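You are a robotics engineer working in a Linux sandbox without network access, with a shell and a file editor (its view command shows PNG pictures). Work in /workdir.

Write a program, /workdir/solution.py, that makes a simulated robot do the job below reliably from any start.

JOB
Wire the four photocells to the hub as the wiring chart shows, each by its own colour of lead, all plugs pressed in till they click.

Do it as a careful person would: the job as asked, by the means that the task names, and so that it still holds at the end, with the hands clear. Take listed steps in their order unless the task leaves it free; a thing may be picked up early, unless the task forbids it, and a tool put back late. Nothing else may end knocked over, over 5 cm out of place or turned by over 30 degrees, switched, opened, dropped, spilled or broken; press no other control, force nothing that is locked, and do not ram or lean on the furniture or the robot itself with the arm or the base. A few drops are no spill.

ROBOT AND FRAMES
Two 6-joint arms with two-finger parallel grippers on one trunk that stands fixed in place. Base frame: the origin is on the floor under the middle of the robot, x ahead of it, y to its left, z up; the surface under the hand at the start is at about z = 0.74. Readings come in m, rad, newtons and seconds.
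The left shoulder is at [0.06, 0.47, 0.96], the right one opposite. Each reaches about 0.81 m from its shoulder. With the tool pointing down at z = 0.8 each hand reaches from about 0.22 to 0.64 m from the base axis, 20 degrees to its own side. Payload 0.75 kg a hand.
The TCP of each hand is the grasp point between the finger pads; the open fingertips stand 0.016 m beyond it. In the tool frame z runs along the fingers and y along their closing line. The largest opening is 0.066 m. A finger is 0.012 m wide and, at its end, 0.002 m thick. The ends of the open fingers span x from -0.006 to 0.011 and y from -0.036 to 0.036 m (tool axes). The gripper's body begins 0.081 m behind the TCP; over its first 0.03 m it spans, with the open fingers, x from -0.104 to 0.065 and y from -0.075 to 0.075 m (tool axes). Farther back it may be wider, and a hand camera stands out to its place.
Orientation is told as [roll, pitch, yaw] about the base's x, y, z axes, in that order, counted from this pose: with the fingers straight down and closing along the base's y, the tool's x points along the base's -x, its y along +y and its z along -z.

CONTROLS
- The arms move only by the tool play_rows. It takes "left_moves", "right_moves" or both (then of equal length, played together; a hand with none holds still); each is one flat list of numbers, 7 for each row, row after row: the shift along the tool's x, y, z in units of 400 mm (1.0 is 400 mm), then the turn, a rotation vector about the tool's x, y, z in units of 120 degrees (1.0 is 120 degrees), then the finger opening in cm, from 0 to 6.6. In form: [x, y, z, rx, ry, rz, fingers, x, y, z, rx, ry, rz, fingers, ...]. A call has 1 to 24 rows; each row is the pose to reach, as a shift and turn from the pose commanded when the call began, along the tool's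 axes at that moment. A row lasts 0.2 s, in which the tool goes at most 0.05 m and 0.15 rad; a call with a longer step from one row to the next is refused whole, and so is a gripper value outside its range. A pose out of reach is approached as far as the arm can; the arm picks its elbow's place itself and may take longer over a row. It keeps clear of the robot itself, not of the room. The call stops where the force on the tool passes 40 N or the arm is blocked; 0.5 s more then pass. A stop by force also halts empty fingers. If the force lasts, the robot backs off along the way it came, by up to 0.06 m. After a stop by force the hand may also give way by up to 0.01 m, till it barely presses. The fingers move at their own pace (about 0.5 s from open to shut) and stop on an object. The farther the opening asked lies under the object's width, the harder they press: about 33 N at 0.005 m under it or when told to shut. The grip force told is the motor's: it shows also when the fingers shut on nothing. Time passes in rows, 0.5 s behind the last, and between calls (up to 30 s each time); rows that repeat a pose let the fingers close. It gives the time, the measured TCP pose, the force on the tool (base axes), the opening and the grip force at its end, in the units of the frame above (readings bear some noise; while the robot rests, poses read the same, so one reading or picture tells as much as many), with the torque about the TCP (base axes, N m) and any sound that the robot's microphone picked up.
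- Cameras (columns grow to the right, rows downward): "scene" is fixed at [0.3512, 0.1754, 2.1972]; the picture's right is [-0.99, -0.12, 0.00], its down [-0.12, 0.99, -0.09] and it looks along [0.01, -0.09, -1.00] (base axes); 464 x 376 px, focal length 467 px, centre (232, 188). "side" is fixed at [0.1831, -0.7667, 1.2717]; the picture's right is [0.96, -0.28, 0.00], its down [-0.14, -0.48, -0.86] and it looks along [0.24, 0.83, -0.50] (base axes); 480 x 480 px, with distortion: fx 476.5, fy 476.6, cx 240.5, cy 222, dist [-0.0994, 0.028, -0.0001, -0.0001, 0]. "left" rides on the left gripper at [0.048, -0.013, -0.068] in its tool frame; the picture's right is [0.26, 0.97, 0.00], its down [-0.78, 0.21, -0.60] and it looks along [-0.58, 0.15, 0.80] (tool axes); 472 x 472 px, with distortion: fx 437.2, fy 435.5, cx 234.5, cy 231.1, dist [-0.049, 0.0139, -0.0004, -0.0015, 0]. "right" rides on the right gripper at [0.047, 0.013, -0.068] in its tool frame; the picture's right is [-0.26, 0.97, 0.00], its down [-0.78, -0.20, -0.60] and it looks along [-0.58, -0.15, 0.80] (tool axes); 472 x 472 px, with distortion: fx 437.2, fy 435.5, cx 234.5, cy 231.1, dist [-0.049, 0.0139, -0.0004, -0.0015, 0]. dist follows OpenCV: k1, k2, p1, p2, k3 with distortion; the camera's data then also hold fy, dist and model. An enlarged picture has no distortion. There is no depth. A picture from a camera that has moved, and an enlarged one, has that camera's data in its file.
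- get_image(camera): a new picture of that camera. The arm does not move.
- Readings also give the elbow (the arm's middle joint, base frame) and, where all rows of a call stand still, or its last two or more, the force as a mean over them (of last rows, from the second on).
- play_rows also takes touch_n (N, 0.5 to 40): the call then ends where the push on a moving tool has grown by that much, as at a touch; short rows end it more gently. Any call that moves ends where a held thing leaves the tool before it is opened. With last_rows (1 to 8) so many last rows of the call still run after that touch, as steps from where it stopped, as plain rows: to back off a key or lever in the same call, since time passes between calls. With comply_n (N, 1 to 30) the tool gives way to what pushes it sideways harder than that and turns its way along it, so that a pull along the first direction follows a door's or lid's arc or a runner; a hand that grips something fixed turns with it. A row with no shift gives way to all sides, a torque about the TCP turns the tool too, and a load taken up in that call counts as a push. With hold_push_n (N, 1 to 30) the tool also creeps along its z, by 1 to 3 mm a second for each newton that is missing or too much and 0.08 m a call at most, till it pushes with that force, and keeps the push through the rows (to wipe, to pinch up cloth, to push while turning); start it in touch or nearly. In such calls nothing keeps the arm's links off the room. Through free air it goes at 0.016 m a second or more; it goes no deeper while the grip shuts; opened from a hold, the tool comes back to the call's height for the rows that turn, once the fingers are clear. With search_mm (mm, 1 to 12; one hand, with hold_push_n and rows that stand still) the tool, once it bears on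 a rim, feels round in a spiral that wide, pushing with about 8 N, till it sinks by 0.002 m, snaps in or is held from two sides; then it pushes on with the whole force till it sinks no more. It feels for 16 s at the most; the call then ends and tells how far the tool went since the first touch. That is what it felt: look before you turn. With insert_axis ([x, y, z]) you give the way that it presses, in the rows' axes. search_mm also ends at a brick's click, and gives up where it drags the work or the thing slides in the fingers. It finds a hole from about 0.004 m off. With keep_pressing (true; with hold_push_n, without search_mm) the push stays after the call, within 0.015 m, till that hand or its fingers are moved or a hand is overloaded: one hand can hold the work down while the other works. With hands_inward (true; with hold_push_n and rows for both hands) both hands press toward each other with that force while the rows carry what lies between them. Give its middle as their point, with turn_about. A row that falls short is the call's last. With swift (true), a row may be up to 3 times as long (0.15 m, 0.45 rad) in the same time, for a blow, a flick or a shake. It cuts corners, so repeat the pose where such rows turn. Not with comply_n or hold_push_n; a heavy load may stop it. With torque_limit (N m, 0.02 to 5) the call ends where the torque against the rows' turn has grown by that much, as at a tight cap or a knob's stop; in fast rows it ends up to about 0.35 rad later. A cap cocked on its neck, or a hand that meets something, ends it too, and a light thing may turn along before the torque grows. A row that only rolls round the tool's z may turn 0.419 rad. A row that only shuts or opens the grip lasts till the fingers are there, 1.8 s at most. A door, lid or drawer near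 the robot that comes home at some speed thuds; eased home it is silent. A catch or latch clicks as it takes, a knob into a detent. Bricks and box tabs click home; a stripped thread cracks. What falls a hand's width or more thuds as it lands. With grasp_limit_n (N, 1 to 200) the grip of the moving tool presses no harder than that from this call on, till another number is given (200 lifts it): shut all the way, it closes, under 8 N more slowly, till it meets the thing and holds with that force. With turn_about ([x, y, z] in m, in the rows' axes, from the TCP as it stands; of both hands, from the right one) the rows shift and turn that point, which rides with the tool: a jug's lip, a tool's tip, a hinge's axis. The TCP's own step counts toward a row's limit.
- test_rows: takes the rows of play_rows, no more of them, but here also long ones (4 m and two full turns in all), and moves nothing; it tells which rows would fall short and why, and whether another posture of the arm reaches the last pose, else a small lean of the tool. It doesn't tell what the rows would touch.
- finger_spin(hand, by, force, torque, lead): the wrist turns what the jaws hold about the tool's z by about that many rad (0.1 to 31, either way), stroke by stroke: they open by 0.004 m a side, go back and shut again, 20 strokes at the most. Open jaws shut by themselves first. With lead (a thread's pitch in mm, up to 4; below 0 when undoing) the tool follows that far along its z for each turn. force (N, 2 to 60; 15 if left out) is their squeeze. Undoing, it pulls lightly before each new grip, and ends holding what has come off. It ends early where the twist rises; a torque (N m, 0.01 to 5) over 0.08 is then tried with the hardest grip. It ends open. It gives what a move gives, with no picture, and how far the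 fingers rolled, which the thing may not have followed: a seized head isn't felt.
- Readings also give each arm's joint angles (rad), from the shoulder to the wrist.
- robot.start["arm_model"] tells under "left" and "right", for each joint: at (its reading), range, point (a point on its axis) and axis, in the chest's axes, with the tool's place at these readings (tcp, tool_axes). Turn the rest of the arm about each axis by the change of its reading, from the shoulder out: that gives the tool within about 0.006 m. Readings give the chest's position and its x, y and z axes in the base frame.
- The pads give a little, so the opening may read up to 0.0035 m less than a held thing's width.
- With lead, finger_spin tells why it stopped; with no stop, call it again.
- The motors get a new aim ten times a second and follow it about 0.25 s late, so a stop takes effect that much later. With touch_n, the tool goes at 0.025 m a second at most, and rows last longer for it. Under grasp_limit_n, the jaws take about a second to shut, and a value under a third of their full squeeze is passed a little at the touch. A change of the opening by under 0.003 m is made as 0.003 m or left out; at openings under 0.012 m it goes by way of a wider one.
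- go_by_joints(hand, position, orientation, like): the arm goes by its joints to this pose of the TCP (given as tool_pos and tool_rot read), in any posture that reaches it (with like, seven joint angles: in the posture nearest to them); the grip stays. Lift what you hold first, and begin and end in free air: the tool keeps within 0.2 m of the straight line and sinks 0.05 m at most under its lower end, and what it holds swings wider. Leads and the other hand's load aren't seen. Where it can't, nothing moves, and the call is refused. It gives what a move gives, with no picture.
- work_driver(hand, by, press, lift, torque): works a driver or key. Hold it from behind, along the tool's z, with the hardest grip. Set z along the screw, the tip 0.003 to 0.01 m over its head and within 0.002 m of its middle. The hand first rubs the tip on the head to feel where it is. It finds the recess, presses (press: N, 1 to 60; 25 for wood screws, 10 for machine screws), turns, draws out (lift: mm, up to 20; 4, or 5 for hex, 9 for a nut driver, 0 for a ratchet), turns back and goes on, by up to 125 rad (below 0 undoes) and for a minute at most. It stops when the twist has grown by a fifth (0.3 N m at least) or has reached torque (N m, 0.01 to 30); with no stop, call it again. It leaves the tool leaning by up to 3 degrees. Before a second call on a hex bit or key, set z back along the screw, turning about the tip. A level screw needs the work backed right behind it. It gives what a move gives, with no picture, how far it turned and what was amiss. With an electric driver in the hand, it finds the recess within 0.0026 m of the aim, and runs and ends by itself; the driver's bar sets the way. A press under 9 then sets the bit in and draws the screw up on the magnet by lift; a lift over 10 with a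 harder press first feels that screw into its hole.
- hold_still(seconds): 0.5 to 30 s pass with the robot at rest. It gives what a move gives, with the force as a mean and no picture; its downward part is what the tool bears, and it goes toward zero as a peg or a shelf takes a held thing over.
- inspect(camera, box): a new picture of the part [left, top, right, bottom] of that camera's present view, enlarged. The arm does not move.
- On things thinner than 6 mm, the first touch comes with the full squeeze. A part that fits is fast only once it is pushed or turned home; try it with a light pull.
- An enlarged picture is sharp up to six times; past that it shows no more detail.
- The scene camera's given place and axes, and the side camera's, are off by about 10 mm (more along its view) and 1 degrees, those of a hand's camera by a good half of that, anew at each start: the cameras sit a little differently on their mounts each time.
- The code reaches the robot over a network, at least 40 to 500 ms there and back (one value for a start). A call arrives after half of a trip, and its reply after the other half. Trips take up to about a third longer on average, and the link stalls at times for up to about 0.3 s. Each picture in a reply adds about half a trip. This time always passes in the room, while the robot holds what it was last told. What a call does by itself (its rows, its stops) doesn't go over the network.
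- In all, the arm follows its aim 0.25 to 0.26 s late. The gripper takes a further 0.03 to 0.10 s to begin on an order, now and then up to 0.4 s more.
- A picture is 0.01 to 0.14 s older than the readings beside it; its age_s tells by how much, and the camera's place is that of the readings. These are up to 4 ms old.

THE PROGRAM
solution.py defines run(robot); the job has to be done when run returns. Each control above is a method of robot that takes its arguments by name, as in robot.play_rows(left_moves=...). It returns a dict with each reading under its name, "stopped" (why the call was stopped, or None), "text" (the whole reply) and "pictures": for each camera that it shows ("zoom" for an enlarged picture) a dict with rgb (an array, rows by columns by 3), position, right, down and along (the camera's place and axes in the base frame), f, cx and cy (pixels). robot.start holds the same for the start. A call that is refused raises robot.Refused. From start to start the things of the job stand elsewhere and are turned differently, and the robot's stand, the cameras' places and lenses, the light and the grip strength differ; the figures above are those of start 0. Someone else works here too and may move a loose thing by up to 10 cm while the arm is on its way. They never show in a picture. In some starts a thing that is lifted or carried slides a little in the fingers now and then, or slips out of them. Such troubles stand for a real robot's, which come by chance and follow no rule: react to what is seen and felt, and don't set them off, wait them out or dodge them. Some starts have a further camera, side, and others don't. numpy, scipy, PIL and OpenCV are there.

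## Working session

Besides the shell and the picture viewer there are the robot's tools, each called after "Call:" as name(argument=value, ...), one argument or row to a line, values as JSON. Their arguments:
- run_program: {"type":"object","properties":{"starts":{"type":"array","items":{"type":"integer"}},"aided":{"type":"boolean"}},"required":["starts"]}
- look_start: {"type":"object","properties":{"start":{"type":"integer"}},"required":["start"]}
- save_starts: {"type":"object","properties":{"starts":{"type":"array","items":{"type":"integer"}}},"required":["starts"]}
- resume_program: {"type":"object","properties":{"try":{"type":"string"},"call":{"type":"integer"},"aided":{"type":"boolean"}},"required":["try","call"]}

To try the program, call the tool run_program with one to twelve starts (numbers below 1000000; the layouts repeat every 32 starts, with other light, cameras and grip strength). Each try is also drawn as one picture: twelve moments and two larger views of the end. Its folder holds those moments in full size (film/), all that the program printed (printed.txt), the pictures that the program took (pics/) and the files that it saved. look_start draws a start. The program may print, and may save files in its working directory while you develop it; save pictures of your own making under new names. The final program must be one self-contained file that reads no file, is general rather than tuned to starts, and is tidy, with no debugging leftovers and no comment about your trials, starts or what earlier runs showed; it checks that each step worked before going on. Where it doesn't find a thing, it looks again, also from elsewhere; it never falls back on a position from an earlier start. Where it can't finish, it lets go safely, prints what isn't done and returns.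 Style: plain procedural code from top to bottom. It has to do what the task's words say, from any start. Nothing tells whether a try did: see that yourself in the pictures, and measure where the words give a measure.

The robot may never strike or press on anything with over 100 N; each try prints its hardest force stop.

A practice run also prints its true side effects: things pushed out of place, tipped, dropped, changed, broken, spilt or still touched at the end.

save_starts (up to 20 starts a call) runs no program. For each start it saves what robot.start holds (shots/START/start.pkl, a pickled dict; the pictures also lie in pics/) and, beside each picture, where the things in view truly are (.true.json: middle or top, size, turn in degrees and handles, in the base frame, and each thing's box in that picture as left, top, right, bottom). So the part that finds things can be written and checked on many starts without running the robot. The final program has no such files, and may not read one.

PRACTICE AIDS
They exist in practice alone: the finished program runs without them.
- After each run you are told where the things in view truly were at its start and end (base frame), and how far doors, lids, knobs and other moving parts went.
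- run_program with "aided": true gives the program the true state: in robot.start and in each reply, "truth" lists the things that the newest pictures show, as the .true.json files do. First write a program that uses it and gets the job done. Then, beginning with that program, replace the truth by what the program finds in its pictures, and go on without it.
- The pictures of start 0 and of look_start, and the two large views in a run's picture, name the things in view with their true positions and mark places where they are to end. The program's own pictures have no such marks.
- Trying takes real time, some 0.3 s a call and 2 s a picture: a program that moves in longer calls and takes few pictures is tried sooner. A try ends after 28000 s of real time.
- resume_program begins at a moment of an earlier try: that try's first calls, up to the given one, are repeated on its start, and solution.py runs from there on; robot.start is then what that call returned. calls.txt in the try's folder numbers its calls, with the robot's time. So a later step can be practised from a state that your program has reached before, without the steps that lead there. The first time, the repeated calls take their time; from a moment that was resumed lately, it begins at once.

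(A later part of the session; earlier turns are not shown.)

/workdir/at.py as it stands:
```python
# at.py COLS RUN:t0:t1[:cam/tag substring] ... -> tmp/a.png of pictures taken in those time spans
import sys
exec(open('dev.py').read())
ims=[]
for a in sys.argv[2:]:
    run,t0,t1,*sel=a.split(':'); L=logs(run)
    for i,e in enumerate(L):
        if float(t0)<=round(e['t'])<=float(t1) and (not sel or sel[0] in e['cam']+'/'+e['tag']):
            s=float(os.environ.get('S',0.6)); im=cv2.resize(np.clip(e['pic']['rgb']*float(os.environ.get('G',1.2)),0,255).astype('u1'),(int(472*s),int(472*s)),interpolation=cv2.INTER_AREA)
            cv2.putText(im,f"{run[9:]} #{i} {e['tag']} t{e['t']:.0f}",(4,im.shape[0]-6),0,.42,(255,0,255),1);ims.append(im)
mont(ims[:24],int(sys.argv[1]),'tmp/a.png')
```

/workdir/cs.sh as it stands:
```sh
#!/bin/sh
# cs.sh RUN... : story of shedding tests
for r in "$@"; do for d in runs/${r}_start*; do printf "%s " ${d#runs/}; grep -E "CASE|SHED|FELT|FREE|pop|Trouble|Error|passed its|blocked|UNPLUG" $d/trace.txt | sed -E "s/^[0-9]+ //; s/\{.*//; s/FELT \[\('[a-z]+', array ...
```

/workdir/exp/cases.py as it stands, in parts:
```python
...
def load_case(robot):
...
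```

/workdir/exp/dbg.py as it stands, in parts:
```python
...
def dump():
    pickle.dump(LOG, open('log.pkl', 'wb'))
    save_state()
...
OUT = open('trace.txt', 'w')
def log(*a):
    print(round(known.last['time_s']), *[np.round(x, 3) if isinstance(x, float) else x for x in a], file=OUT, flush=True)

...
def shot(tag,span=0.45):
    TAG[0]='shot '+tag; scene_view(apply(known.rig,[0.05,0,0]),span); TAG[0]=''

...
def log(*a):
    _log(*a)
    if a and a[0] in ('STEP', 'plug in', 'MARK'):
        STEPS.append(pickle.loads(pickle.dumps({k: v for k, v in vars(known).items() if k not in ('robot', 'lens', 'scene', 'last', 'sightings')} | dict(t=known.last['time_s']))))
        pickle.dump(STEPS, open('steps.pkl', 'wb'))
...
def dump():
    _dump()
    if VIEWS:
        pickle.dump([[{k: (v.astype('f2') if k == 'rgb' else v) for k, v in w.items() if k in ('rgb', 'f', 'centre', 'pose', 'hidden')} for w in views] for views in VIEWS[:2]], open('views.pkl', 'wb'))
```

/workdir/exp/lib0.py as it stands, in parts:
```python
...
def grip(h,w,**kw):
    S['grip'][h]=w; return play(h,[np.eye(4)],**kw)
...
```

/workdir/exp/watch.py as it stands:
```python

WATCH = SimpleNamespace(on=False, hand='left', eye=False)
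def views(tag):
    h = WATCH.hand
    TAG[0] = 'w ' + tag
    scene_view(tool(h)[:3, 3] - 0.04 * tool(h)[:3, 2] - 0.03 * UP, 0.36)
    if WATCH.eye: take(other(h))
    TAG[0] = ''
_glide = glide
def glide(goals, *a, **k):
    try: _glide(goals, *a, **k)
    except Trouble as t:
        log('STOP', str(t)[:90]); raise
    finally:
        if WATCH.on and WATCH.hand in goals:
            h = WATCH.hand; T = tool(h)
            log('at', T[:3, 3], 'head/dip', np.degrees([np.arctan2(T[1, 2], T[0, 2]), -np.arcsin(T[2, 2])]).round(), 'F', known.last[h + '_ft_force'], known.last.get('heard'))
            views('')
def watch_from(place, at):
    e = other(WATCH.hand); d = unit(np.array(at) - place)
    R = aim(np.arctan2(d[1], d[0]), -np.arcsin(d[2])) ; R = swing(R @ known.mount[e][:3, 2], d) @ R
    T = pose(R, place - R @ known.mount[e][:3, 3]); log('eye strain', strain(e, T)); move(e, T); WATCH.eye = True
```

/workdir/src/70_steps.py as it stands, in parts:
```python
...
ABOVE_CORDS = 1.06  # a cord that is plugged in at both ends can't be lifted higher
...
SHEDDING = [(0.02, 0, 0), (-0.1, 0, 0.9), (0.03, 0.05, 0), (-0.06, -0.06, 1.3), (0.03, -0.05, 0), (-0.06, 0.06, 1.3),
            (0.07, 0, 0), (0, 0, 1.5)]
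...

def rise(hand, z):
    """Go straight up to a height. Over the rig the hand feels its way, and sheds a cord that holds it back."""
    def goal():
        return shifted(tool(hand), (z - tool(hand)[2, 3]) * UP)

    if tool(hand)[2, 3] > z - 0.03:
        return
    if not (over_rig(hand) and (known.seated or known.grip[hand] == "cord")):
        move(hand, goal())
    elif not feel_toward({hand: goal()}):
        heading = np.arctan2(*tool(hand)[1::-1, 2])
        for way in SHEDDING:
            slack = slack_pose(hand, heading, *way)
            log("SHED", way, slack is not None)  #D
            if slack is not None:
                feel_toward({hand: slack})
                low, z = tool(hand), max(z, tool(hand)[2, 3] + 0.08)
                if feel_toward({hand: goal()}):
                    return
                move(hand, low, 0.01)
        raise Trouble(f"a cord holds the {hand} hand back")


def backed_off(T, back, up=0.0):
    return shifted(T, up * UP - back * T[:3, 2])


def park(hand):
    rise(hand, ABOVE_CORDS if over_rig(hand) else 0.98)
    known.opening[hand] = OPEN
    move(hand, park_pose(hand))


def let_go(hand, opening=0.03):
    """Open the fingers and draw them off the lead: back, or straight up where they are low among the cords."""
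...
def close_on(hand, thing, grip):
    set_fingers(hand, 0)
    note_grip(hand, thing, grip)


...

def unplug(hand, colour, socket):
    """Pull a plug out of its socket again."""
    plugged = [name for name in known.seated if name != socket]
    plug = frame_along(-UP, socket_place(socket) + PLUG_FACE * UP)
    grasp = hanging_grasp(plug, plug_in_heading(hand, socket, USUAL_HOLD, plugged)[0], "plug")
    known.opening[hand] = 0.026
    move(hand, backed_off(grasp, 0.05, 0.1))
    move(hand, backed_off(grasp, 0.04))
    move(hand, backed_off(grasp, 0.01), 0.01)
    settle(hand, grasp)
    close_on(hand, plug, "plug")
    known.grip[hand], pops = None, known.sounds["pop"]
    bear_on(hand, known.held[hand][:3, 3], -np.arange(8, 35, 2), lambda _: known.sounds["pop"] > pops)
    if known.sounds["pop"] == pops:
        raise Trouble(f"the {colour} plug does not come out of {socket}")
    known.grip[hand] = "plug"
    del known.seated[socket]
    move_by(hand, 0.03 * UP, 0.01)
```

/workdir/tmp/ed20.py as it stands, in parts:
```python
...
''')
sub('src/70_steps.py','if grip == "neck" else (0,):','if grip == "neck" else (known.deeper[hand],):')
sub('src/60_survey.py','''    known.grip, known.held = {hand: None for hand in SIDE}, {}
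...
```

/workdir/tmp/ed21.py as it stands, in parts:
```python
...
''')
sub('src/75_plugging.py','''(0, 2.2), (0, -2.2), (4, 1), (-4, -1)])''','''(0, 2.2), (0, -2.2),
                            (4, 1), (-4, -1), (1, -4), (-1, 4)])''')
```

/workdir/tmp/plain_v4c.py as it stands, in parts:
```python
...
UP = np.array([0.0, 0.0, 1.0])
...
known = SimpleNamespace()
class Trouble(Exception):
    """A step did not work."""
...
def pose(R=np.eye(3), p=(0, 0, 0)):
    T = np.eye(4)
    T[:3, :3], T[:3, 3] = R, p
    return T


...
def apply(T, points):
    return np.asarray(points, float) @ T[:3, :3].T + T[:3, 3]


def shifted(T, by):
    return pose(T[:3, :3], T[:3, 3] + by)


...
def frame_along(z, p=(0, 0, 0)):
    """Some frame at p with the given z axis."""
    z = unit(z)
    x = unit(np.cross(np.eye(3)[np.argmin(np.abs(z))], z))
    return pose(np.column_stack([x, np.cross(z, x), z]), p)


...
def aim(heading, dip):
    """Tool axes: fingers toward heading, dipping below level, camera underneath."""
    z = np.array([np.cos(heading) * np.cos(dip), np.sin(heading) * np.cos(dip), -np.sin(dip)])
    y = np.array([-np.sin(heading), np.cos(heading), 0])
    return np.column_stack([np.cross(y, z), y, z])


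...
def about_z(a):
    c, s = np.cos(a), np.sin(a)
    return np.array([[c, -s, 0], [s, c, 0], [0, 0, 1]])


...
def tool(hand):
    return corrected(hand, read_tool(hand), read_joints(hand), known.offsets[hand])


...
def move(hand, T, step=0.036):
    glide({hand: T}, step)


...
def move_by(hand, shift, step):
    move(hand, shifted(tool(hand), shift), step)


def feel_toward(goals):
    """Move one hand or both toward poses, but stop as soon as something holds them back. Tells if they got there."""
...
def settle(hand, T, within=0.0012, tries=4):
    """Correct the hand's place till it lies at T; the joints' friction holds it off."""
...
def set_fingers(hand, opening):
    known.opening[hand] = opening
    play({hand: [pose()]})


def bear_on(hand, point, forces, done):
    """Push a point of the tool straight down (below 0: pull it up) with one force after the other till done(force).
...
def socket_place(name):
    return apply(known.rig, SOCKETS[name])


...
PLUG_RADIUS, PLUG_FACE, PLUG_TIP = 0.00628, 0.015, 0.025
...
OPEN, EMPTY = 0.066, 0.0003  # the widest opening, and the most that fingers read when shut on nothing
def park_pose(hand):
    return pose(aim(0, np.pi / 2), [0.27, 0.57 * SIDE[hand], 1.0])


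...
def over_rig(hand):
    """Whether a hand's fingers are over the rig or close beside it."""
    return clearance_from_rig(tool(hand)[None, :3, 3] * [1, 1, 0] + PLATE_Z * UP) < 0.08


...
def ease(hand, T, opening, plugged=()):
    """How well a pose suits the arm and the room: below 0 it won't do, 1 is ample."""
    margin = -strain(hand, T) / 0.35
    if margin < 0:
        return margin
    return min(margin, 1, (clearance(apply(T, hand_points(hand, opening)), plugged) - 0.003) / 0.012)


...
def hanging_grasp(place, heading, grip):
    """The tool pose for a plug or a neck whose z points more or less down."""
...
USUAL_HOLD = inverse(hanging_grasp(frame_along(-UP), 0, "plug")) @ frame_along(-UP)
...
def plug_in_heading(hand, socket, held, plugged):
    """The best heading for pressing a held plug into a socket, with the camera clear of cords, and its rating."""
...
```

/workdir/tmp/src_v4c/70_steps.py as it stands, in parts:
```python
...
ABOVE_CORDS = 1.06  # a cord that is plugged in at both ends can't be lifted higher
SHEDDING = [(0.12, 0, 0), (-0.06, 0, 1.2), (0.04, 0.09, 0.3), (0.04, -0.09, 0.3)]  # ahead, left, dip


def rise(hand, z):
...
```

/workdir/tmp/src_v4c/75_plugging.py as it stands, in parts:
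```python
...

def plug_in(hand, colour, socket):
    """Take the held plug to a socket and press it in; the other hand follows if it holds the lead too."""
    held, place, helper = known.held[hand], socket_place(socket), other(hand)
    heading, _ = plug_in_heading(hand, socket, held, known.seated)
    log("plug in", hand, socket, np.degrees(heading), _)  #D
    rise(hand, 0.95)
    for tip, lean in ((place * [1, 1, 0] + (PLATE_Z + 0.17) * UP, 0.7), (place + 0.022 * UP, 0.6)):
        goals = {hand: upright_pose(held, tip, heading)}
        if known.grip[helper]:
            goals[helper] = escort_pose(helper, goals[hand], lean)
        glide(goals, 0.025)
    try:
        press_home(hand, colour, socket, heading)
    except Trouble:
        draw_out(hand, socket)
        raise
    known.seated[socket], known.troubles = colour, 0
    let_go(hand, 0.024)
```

View /workdir/tmp/a.png

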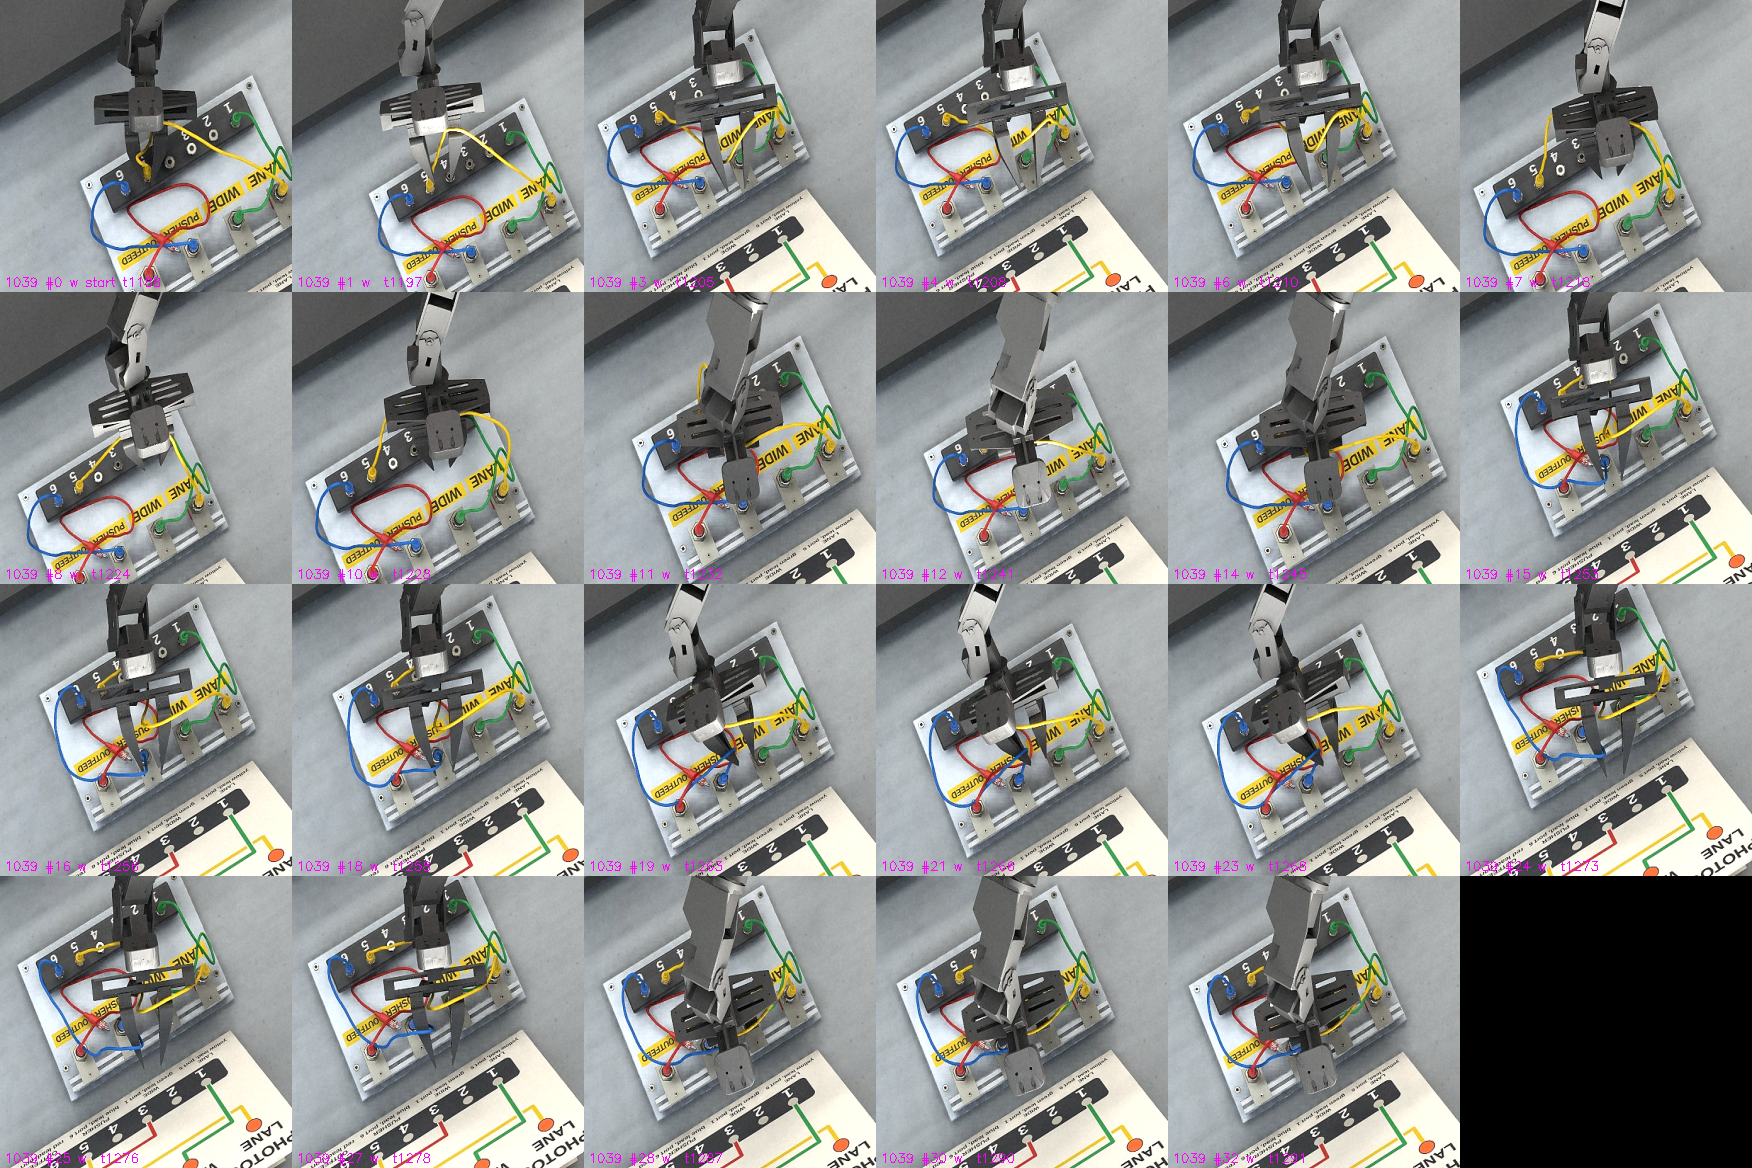

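```bash
cd /workdir && cp tmp/src_v4c/70_steps.py src/70_steps.py && diff -r src tmp/src_v4c; python - <<'E'
p='src/70_steps.py'; s=open(p).read()
a=s.index('def rise('); b=s.index('def backed_off')
new='''def feel_up(hand, z):
    return feel_toward({hand: shifted(tool(hand), (z - tool(hand)[2, 3]) * UP)})


def shed_cord(hand, z):
    """Get a hand that a cord holds back up to a height. If no way works, it goes back the way it came.

    Going ahead with level fingers frees the camera; tipping them down lets a cord slide off a finger.
    """
    camera, heading = known.mount[hand][:3, 3], np.arctan2(*tool(hand)[1::-1, 2])
    slack, trail = apply(tool(hand), camera) - 0.03 * UP, []
    for ahead, left, dip in SHEDDING:
        R = aim(heading, dip)
        T = pose(R, slack + about_z(heading) @ [ahead, left, 0] - R @ camera)
        if ease(hand, T, known.opening[hand], known.seated) <= 0:
            continue
        log("SHED", (ahead, left, dip))  #D
        move_by(hand, (slack - apply(tool(hand), camera)) * UP, 0.01)
        trail.append(tool(hand))
        feel_toward({hand: T})
        z = max(z, tool(hand)[2, 3] + 0.08)
        if feel_up(hand, z):
            return
        R = aim(heading, 1.2)
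        T = pose(R, apply(tool(hand), MID_FINGER) - 0.005 * UP - R @ MID_FINGER)
        if dip < 1 and ease(hand, T, known.opening[hand], known.seated) > 0:
            log("SHED", "tip")  #D
            if feel_toward({hand: T}) and feel_up(hand, z):
                return
    for T in trail[::-1]:
        feel_toward({hand: T})
    raise Trouble(f"a cord holds the {hand} hand back")


def rise(hand, z):
    """Go straight up to a height. Over the rig the hand feels its way, and sheds a cord that holds it back."""
    if tool(hand)[2, 3] > z - 0.03:
        return
    if not (over_rig(hand) and (known.seated or known.grip[hand] == "cord")):
        move_by(hand, (z - tool(hand)[2, 3]) * UP, 0.036)
    elif not feel_up(hand, z):
        shed_cord(hand, z)


'''
s=s[:a]+new+s[b:]
s=s.replace("  # ahead, left, dip\n","  # ahead, left, dip\nMID_FINGER = np.array([-0.015, 0, -0.03])\n")
a=s.index('def unplug(')
s=s[:a]+'''def seated_plug(socket):
    return frame_along(-UP, socket_place(socket) + PLUG_FACE * UP)


def pull_out(hand, colour, socket, heading):
    """Shut the fingers, which stand around a seated plug, and pull it out."""
    settle(hand, hanging_grasp(seated_plug(socket), heading, "plug"))
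    close_on(hand, seated_plug(socket), "plug")
    known.grip[hand], pops = None, known.sounds["pop"]
    bear_on(hand, known.held[hand][:3, 3], -np.arange(8, 35, 2), lambda _: known.sounds["pop"] > pops)
    if known.sounds["pop"] == pops:
        raise Trouble(f"the {colour} plug does not come out of {socket}")
    known.grip[hand] = "plug"
    del known.seated[socket]


def unplug(hand, colour, socket):
    """Go to a seated plug and pull it out of its socket again."""
    heading, _ = plug_in_heading(hand, socket, USUAL_HOLD, [name for name in known.seated if name != socket])
    grasp = hanging_grasp(seated_plug(socket), heading, "plug")
    known.opening[hand] = 0.026
    move(hand, backed_off(grasp, 0.05, 0.1))
    move(hand, backed_off(grasp, 0.04))
    move(hand, backed_off(grasp, 0.01), 0.01)
    pull_out(hand, colour, socket, heading)
    move_by(hand, 0.03 * UP, 0.01)
'''
open(p,'w').write(s)
p='src/75_plugging.py'; s=open(p).read()
s=s.replace('''def plug_in(hand, colour, socket):''','''def leave_plug(hand, colour, socket, heading):
    """Let go of a seated plug. If its cord won't come off the hand, the plug is pulled out to let it run free."""
    try:
        let_go(hand, 0.024)
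    except Trouble:
        log("UNPLUG")  #D
        feel_toward({hand: hanging_grasp(seated_plug(socket), heading, "plug")})
        pull_out(hand, colour, socket, heading)
        feel_up(hand, tool(hand)[2, 3] + 0.025)
        let_go(hand, OPEN)
        feel_toward({hand: park_pose(hand)})
        raise


def plug_in(hand, colour, socket):''')
s=s.replace('''    known.seated[socket], known.troubles = colour, 0
    let_go(hand, 0.024)
''','''    known.seated[socket], known.troubles = colour, 0
    leave_plug(hand, colour, socket, heading)
''')
open(p,'w').write(s)
E
cat > exp/e32.py <<'E'
def run(robot):
    try:
        hand, colour, socket = load_case(robot)
        WATCH.on = True; views('start')
        try: leave_plug(hand, colour, socket, np.arctan2(*tool(hand)[1::-1, 2]))
        except Trouble as t: log('Trouble', t)
        WATCH.on = False
        if not over_rig(hand) or tool(hand)[2, 3] > 1.03: park(hand); log('FREE', dict(known.sounds).values())
        shot('end', 0.8)
    except Exception as e:
        import traceback; traceback.print_exc(file=OUT); print('CRASH', repr(e))
    dump()
E
./build.sh exp/watch.py exp/cases.py exp/e32.py
```

```text
2296 solution.py
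```

Call:
resume_program(
  try="061_start1048",
  call=289,
  aided=true,
)

```text
start 1048: the program ran to its end; ended at 569 s after 35 calls; force stops 1, the hardest at 43 N; side effects: blue cell lead is still touched; picture: runs/068_start1048/film.png
truly, at the start (base frame, m): yellow lead middle [0.598, -0.238, 0.743]; yellow plug middle [0.47, -0.241, 0.746], turned -78.0 degrees; yellow plug middle [0.48, -0.288, 0.746], turned -78.0 degrees; green lead middle [0.51, 0.34, 0.743]; green plug middle [0.383, 0.327, 0.746], turned -74.0 degrees; green plug middle [0.396, 0.281, 0.746], turned -74.0 degrees; blue lead middle [0.546, 0.514, 0.743]; blue plug middle [0.428, 0.464, 0.746], turned -56.0 degrees; blue plug middle [0.455, 0.424, 0.746], turned -56.0 degrees; red lead middle [0.453, -0.188, 0.743]; red plug middle [0.354, -0.123, 0.746], turned -127.0 degrees; red plug middle [0.324, -0.161, 0.746], turned -127.0 degrees
truly, at the end (base frame, m): yellow lead middle [0.598, -0.238, 0.743]; yellow plug middle [0.47, -0.241, 0.746], turned -78.0 degrees; yellow plug middle [0.48, -0.288, 0.746], turned -78.0 degrees; green lead middle [0.52, 0.2, 0.854]; green plug middle [0.45, 0.176, 0.802], turned 93.0 degrees; green plug middle [0.562, 0.117, 0.837], turned -100.0 degrees; blue lead middle [0.478, 0.017, 0.851]; blue plug middle [0.449, -0.012, 0.803], turned 58.0 degrees; blue plug middle [0.562, 0.043, 0.838], turned -96.0 degrees; red lead middle [0.453, -0.188, 0.743]; red plug middle [0.354, -0.123, 0.746], turned -127.0 degrees; red plug middle [0.324, -0.161, 0.746], turned -127.0 degrees; long belt module middle [0.285, -0.735, 0.747], turned -88.0 degrees; short belt module middle [0.375, -0.72, 0.747], turned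 -91.0 degrees; long belt module middle [0.465, -0.735, 0.747], turned -91.0 degrees; long belt module middle [0.375, -0.835, 0.747], turned -93.0 degrees
```

Call:
resume_program(
  try="061_start1039",
  call=633,
  aided=true,
)

```text
start 1039: the program ran to its end; ended at 1255 s after 33 calls; force stops 0; side effects: none; picture: runs/069_start1039/film.png
truly, at the start (base frame, m): yellow lead middle [0.441, -0.35, 0.743]; yellow plug middle [0.352, -0.258, 0.746], turned -125.0 degrees; yellow plug middle [0.325, -0.297, 0.746], turned -125.0 degrees; green lead middle [0.369, 0.368, 0.743]; green plug middle [0.241, 0.37, 0.746], turned -80.0 degrees; green plug middle [0.249, 0.323, 0.746], turned -80.0 degrees; blue lead middle [0.471, 0.435, 0.743]; blue plug middle [0.347, 0.469, 0.746], turned -94.0 degrees; blue plug middle [0.343, 0.421, 0.746], turned -94.0 degrees; red lead middle [0.429, -0.059, 0.743]; red plug middle [0.299, -0.07, 0.746], turned -64.0 degrees; red plug middle [0.32, -0.113, 0.746], turned -64.0 degrees; wiring chart middle [0.641, 0.047, 0.873], turned -90.0 degrees
truly, at the end (base frame, m): yellow lead middle [0.345, 0.166, 0.904]; yellow plug middle [0.35, 0.074, 0.803], turned 144.0 degrees; yellow plug middle [0.462, 0.241, 0.838], turned 90.0 degrees; green lead middle [0.423, 0.237, 0.842]; green plug middle [0.35, 0.225, 0.802], turned 8.0 degrees; green plug middle [0.462, 0.167, 0.837], turned -110.0 degrees; blue lead middle [0.397, 0.017, 0.829]; blue plug middle [0.35, 0.035, 0.801], turned -129.0 degrees; blue plug middle [0.462, 0.093, 0.838], turned -72.0 degrees; red lead middle [0.415, 0.079, 0.793]; red plug middle [0.462, 0.019, 0.837], turned -100.0 degrees; red plug middle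 [0.435, 0.062, 0.755], turned -56.0 degrees; short belt module middle [0.275, -0.67, 0.747], turned -91.0 degrees; long belt module middle [0.185, -0.685, 0.747], turned -88.0 degrees; long belt module middle [0.365, -0.685, 0.747], turned -91.0 degrees; long belt module middle [0.275, -0.785, 0.747], turned -93.0 degrees
```

```bash
cd /workdir; ./cs.sh 068 069; S=0.62 G=1.4 python at.py 6 068_start1048:560:9999
```

```text
068_start1048 CASE 061_start1048 289 left port 6  x0.84>1.06 (0.12,0,0) x0.86>1.06 (0.04,-0.09,0.3) x0.85>0.8578 x0.85>1.06 tip x0.82>0.8361 x0.84>0.8149 UNPLUG x0.84>0.8136 HEARD None STOP stopped in row 5 (left hand): the force on the tool pa STOP stopped in row 5 (left hand): the force on the tool passed its li Trouble stopped in row 5 (left hand): the force on the tool passed its 
069_start1039 CASE 061_start1039 633 left port 5  x0.94>1.06 (0.12,0,0) x0.98>1.06 tip x0.95>1.06 (-0.06,0,1.2) x0.93>1.06 (0.04,0.09,0.3) FREE dict_values([]) 
```

View /workdir/tmp/a.png

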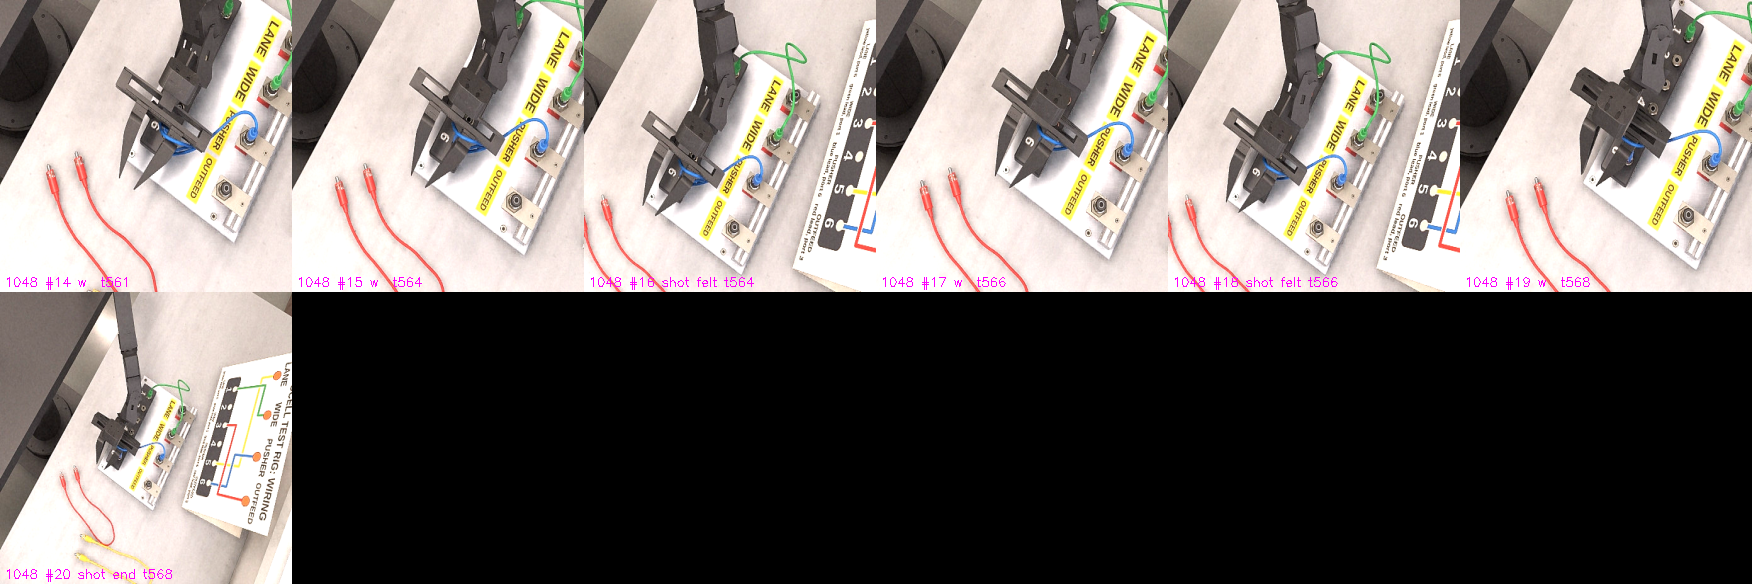

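```bash
cd /workdir && python - <<'E'
p='src/75_plugging.py'; s=open(p).read()
a=s.index('def leave_plug('); b=s.index('def plug_in(')
s=s[:a]+'''def leave_plug(hand, colour, socket, heading):
    """Let go of a seated plug. If its cord is looped round the hand, pull the plug out again, so that it runs free."""
    known.grip[hand] = None
    set_fingers(hand, 0.024)
    if feel_up(hand, ABOVE_CORDS):
        return
    log("UNPLUG")  #D
    feel_toward({hand: hanging_grasp(seated_plug(socket), heading, "plug")})
    pull_out(hand, colour, socket, heading)
    feel_up(hand, tool(hand)[2, 3] + 0.025)
    let_go(hand, OPEN)
    feel_toward({hand: park_pose(hand)})
    raise Trouble(f"the cord was looped round the {hand} hand")


'''+s[b:]
open(p,'w').write(s)
E
./build.sh exp/watch.py exp/cases.py exp/e32.py
```

```text
2297 solution.py
```

Call:
resume_program(
  try="061_start1048",
  call=289,
  aided=true,
)

```text
start 1048: the program ran to its end; ended at 598 s after 31 calls; force stops 0; side effects: none; picture: runs/070_start1048/film.png
truly, at the start (base frame, m): yellow lead middle [0.598, -0.238, 0.743]; yellow plug middle [0.47, -0.241, 0.746], turned -78.0 degrees; yellow plug middle [0.48, -0.288, 0.746], turned -78.0 degrees; green lead middle [0.51, 0.34, 0.743]; green plug middle [0.383, 0.327, 0.746], turned -74.0 degrees; green plug middle [0.396, 0.281, 0.746], turned -74.0 degrees; blue lead middle [0.546, 0.514, 0.743]; blue plug middle [0.428, 0.464, 0.746], turned -56.0 degrees; blue plug middle [0.455, 0.424, 0.746], turned -56.0 degrees; red lead middle [0.453, -0.188, 0.743]; red plug middle [0.354, -0.123, 0.746], turned -127.0 degrees; red plug middle [0.324, -0.161, 0.746], turned -127.0 degrees
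truly, at the end (base frame, m): yellow lead middle [0.598, -0.238, 0.743]; yellow plug middle [0.47, -0.241, 0.746], turned -78.0 degrees; yellow plug middle [0.48, -0.288, 0.746], turned -78.0 degrees; green lead middle [0.52, 0.2, 0.854]; green plug middle [0.45, 0.176, 0.802], turned 93.0 degrees; green plug middle [0.562, 0.117, 0.837], turned -100.0 degrees; blue lead middle [0.491, 0.097, 0.801]; blue plug middle [0.372, 0.097, 0.752], turned -35.0 degrees; blue plug middle [0.562, 0.043, 0.838], turned -96.0 degrees; red lead middle [0.453, -0.188, 0.743]; red plug middle [0.354, -0.123, 0.746], turned -127.0 degrees; red plug middle [0.324, -0.161, 0.746], turned -127.0 degrees; long belt module middle [0.285, -0.735, 0.747], turned -88.0 degrees; short belt module middle [0.375, -0.72, 0.747], turned -91.0 degrees; long belt module middle [0.465, -0.735, 0.747], turned -91.0 degrees; long belt module middle [0.375, -0.835, 0.747], turned -93.0 degrees
```

Call:
resume_program(
  try="061_start1039",
  call=633,
  aided=true,
)

```text
start 1039: the program ran to its end; ended at 1257 s after 28 calls; force stops 0; side effects: none; picture: runs/071_start1039/film.png
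truly, at the start (base frame, m): yellow lead middle [0.441, -0.35, 0.743]; yellow plug middle [0.352, -0.258, 0.746], turned -125.0 degrees; yellow plug middle [0.325, -0.297, 0.746], turned -125.0 degrees; green lead middle [0.369, 0.368, 0.743]; green plug middle [0.241, 0.37, 0.746], turned -80.0 degrees; green plug middle [0.249, 0.323, 0.746], turned -80.0 degrees; blue lead middle [0.471, 0.435, 0.743]; blue plug middle [0.347, 0.469, 0.746], turned -94.0 degrees; blue plug middle [0.343, 0.421, 0.746], turned -94.0 degrees; red lead middle [0.429, -0.059, 0.743]; red plug middle [0.299, -0.07, 0.746], turned -64.0 degrees; red plug middle [0.32, -0.113, 0.746], turned -64.0 degrees; wiring chart middle [0.641, 0.047, 0.873], turned -90.0 degrees
truly, at the end (base frame, m): yellow lead middle [0.394, 0.143, 0.832]; yellow plug middle [0.432, 0.11, 0.755], turned 179.0 degrees; yellow plug middle [0.461, 0.24, 0.838], turned 90.0 degrees; green lead middle [0.423, 0.237, 0.842]; green plug middle [0.35, 0.225, 0.802], turned 8.0 degrees; green plug middle [0.462, 0.167, 0.837], turned -110.0 degrees; blue lead middle [0.398, 0.017, 0.829]; blue plug middle [0.35, 0.035, 0.801], turned -129.0 degrees; blue plug middle [0.462, 0.093, 0.838], turned -72.0 degrees; red lead middle [0.419, 0.079, 0.791]; red plug middle [0.462, 0.019, 0.837], turned -100.0 degrees; red plug middle [0.436, 0.062, 0.755], turned -58.0 degrees; short belt module middle [0.275, -0.67, 0.747], turned -91.0 degrees; long belt module middle [0.185, -0.685, 0.747], turned -88.0 degrees; long belt module middle [0.365, -0.685, 0.747], turned -91.0 degrees; long belt module middle [0.275, -0.785, 0.747], turned -93.0 degrees
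```

```bash
cd /workdir; ./cs.sh 070 071; S=0.6 G=1.4 python at.py 6 070_start1048:0:9999 071_start1039:0:9999
```

```text
070_start1048 CASE 061_start1048 289 left port 6  x0.84>1.06 UNPLUG HEARD pop STOP None Trouble the cord was looped round the left hand FREE dict_values([1]) 
071_start1039 CASE 061_start1039 633 left port 5  x0.94>1.06 UNPLUG HEARD pop STOP None Trouble the cord was looped round the left hand FREE dict_values([1]) 
```

View /workdir/tmp/a.png

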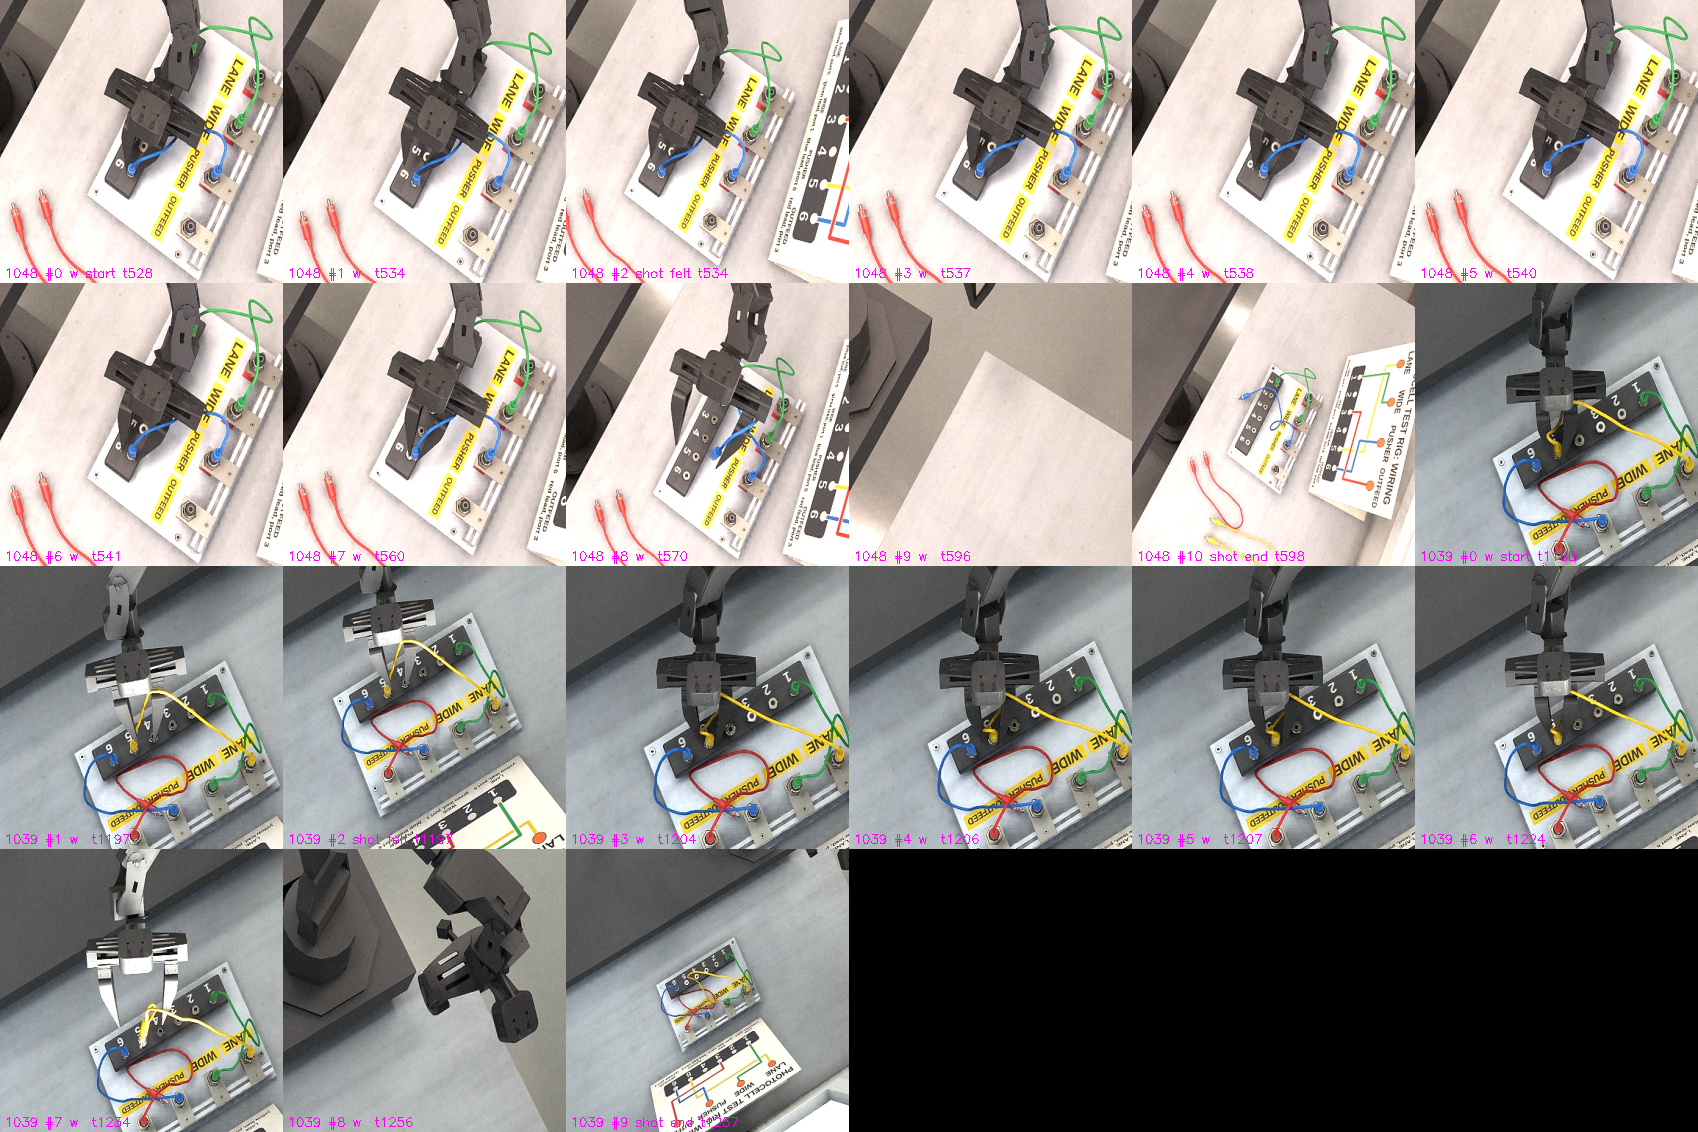

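```bash
cd /workdir && ls && ls src exp tmp | head -120 && cat build.sh && wc -l src/*.py
```

```text
at.py
build.sh
cs.sh
dev.py
exp
lg.py
lint.py
mont.py
mp.py
pics
pr.py
pstat.py
runs
shots
solution.py
src
start0
sub.py
tb.sh
tmp
tr.sh
exp:
cases.py
dbg.py
e1.py
e10.py
e11.py
e12.py
e13.py
e14.py
e15.py
e16.py
e17.py
e18.py
e19.py
e2.py
e20.py
e21.py
e22.py
e23.py
e24.py
e25.py
e26.py
e27.py
e28.py
e29.py
e3.py
e30.py
e31.py
e32.py
e4.py
e5.py
e6.py
e7.py
e8.py
e9.py
job.py
lib0.py
slip.py
slipjob.py
watch.py

src:
00_head.py
10_geometry.py
20_arm.py
30_pictures.py
40_fingers.py
45_cameras.py
50_rig.py
52_chart.py
55_plugs.py
60_survey.py
65_room.py
70_steps.py
75_plugging.py
80_job.py

tmp:
75_old.py
a.png
arm.pkl
arm.py
b.png
c.py
c17.py
ch.py
ch2.py
chk.py
cross.py
ct.py
cv.py
dbl.py
ed.py
ed1.py
ed10.py
ed11.py
ed12.py
ed13.py
ed14.py
ed15.py
ed16.py
ed17.py
ed18.py
ed19.py
ed2.py
ed20.py
ed21.py
ed3.py
ed4.py
ed5.py
ed6.py
ed7.py
ed8.py
ed9.py
fing.py
fr.py
geo.py
geo2.py
geo3.py
geo4.py
geo5.py
hev.py
hev0.pkl
hev1.pkl
hev2.py
hev3.py
hset.py
inv.py
inv2.py
l.py
loo.py
loo2.py
loo3.py
mf.py
neck.py
nk.py
nk2.py
o.py
o1
o2
#!/bin/sh
# ./build.sh            -> final solution.py from src/ (lines ending in #D are dropped)
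# ./build.sh exp/x.py   -> src/ + debugging helpers + experiment
cd /workdir
if [ $# -eq 0 ]; then cat src/*.py | grep -v '#D$' > solution.py; else cat src/*.py exp/dbg.py "$@" > solution.py; fi
python -c "import ast;ast.parse(open('solution.py').read())"; wc -l solution.py
   25 src/00_head.py
   66 src/10_geometry.py
  223 src/20_arm.py
  167 src/30_pictures.py
   36 src/40_fingers.py
   25 src/45_cameras.py
  101 src/50_rig.py
   47 src/52_chart.py
  247 src/55_plugs.py
  133 src/60_survey.py
  184 src/65_room.py
  540 src/70_steps.py
  154 src/75_plugging.py
  203 src/80_job.py
 2151 total
```

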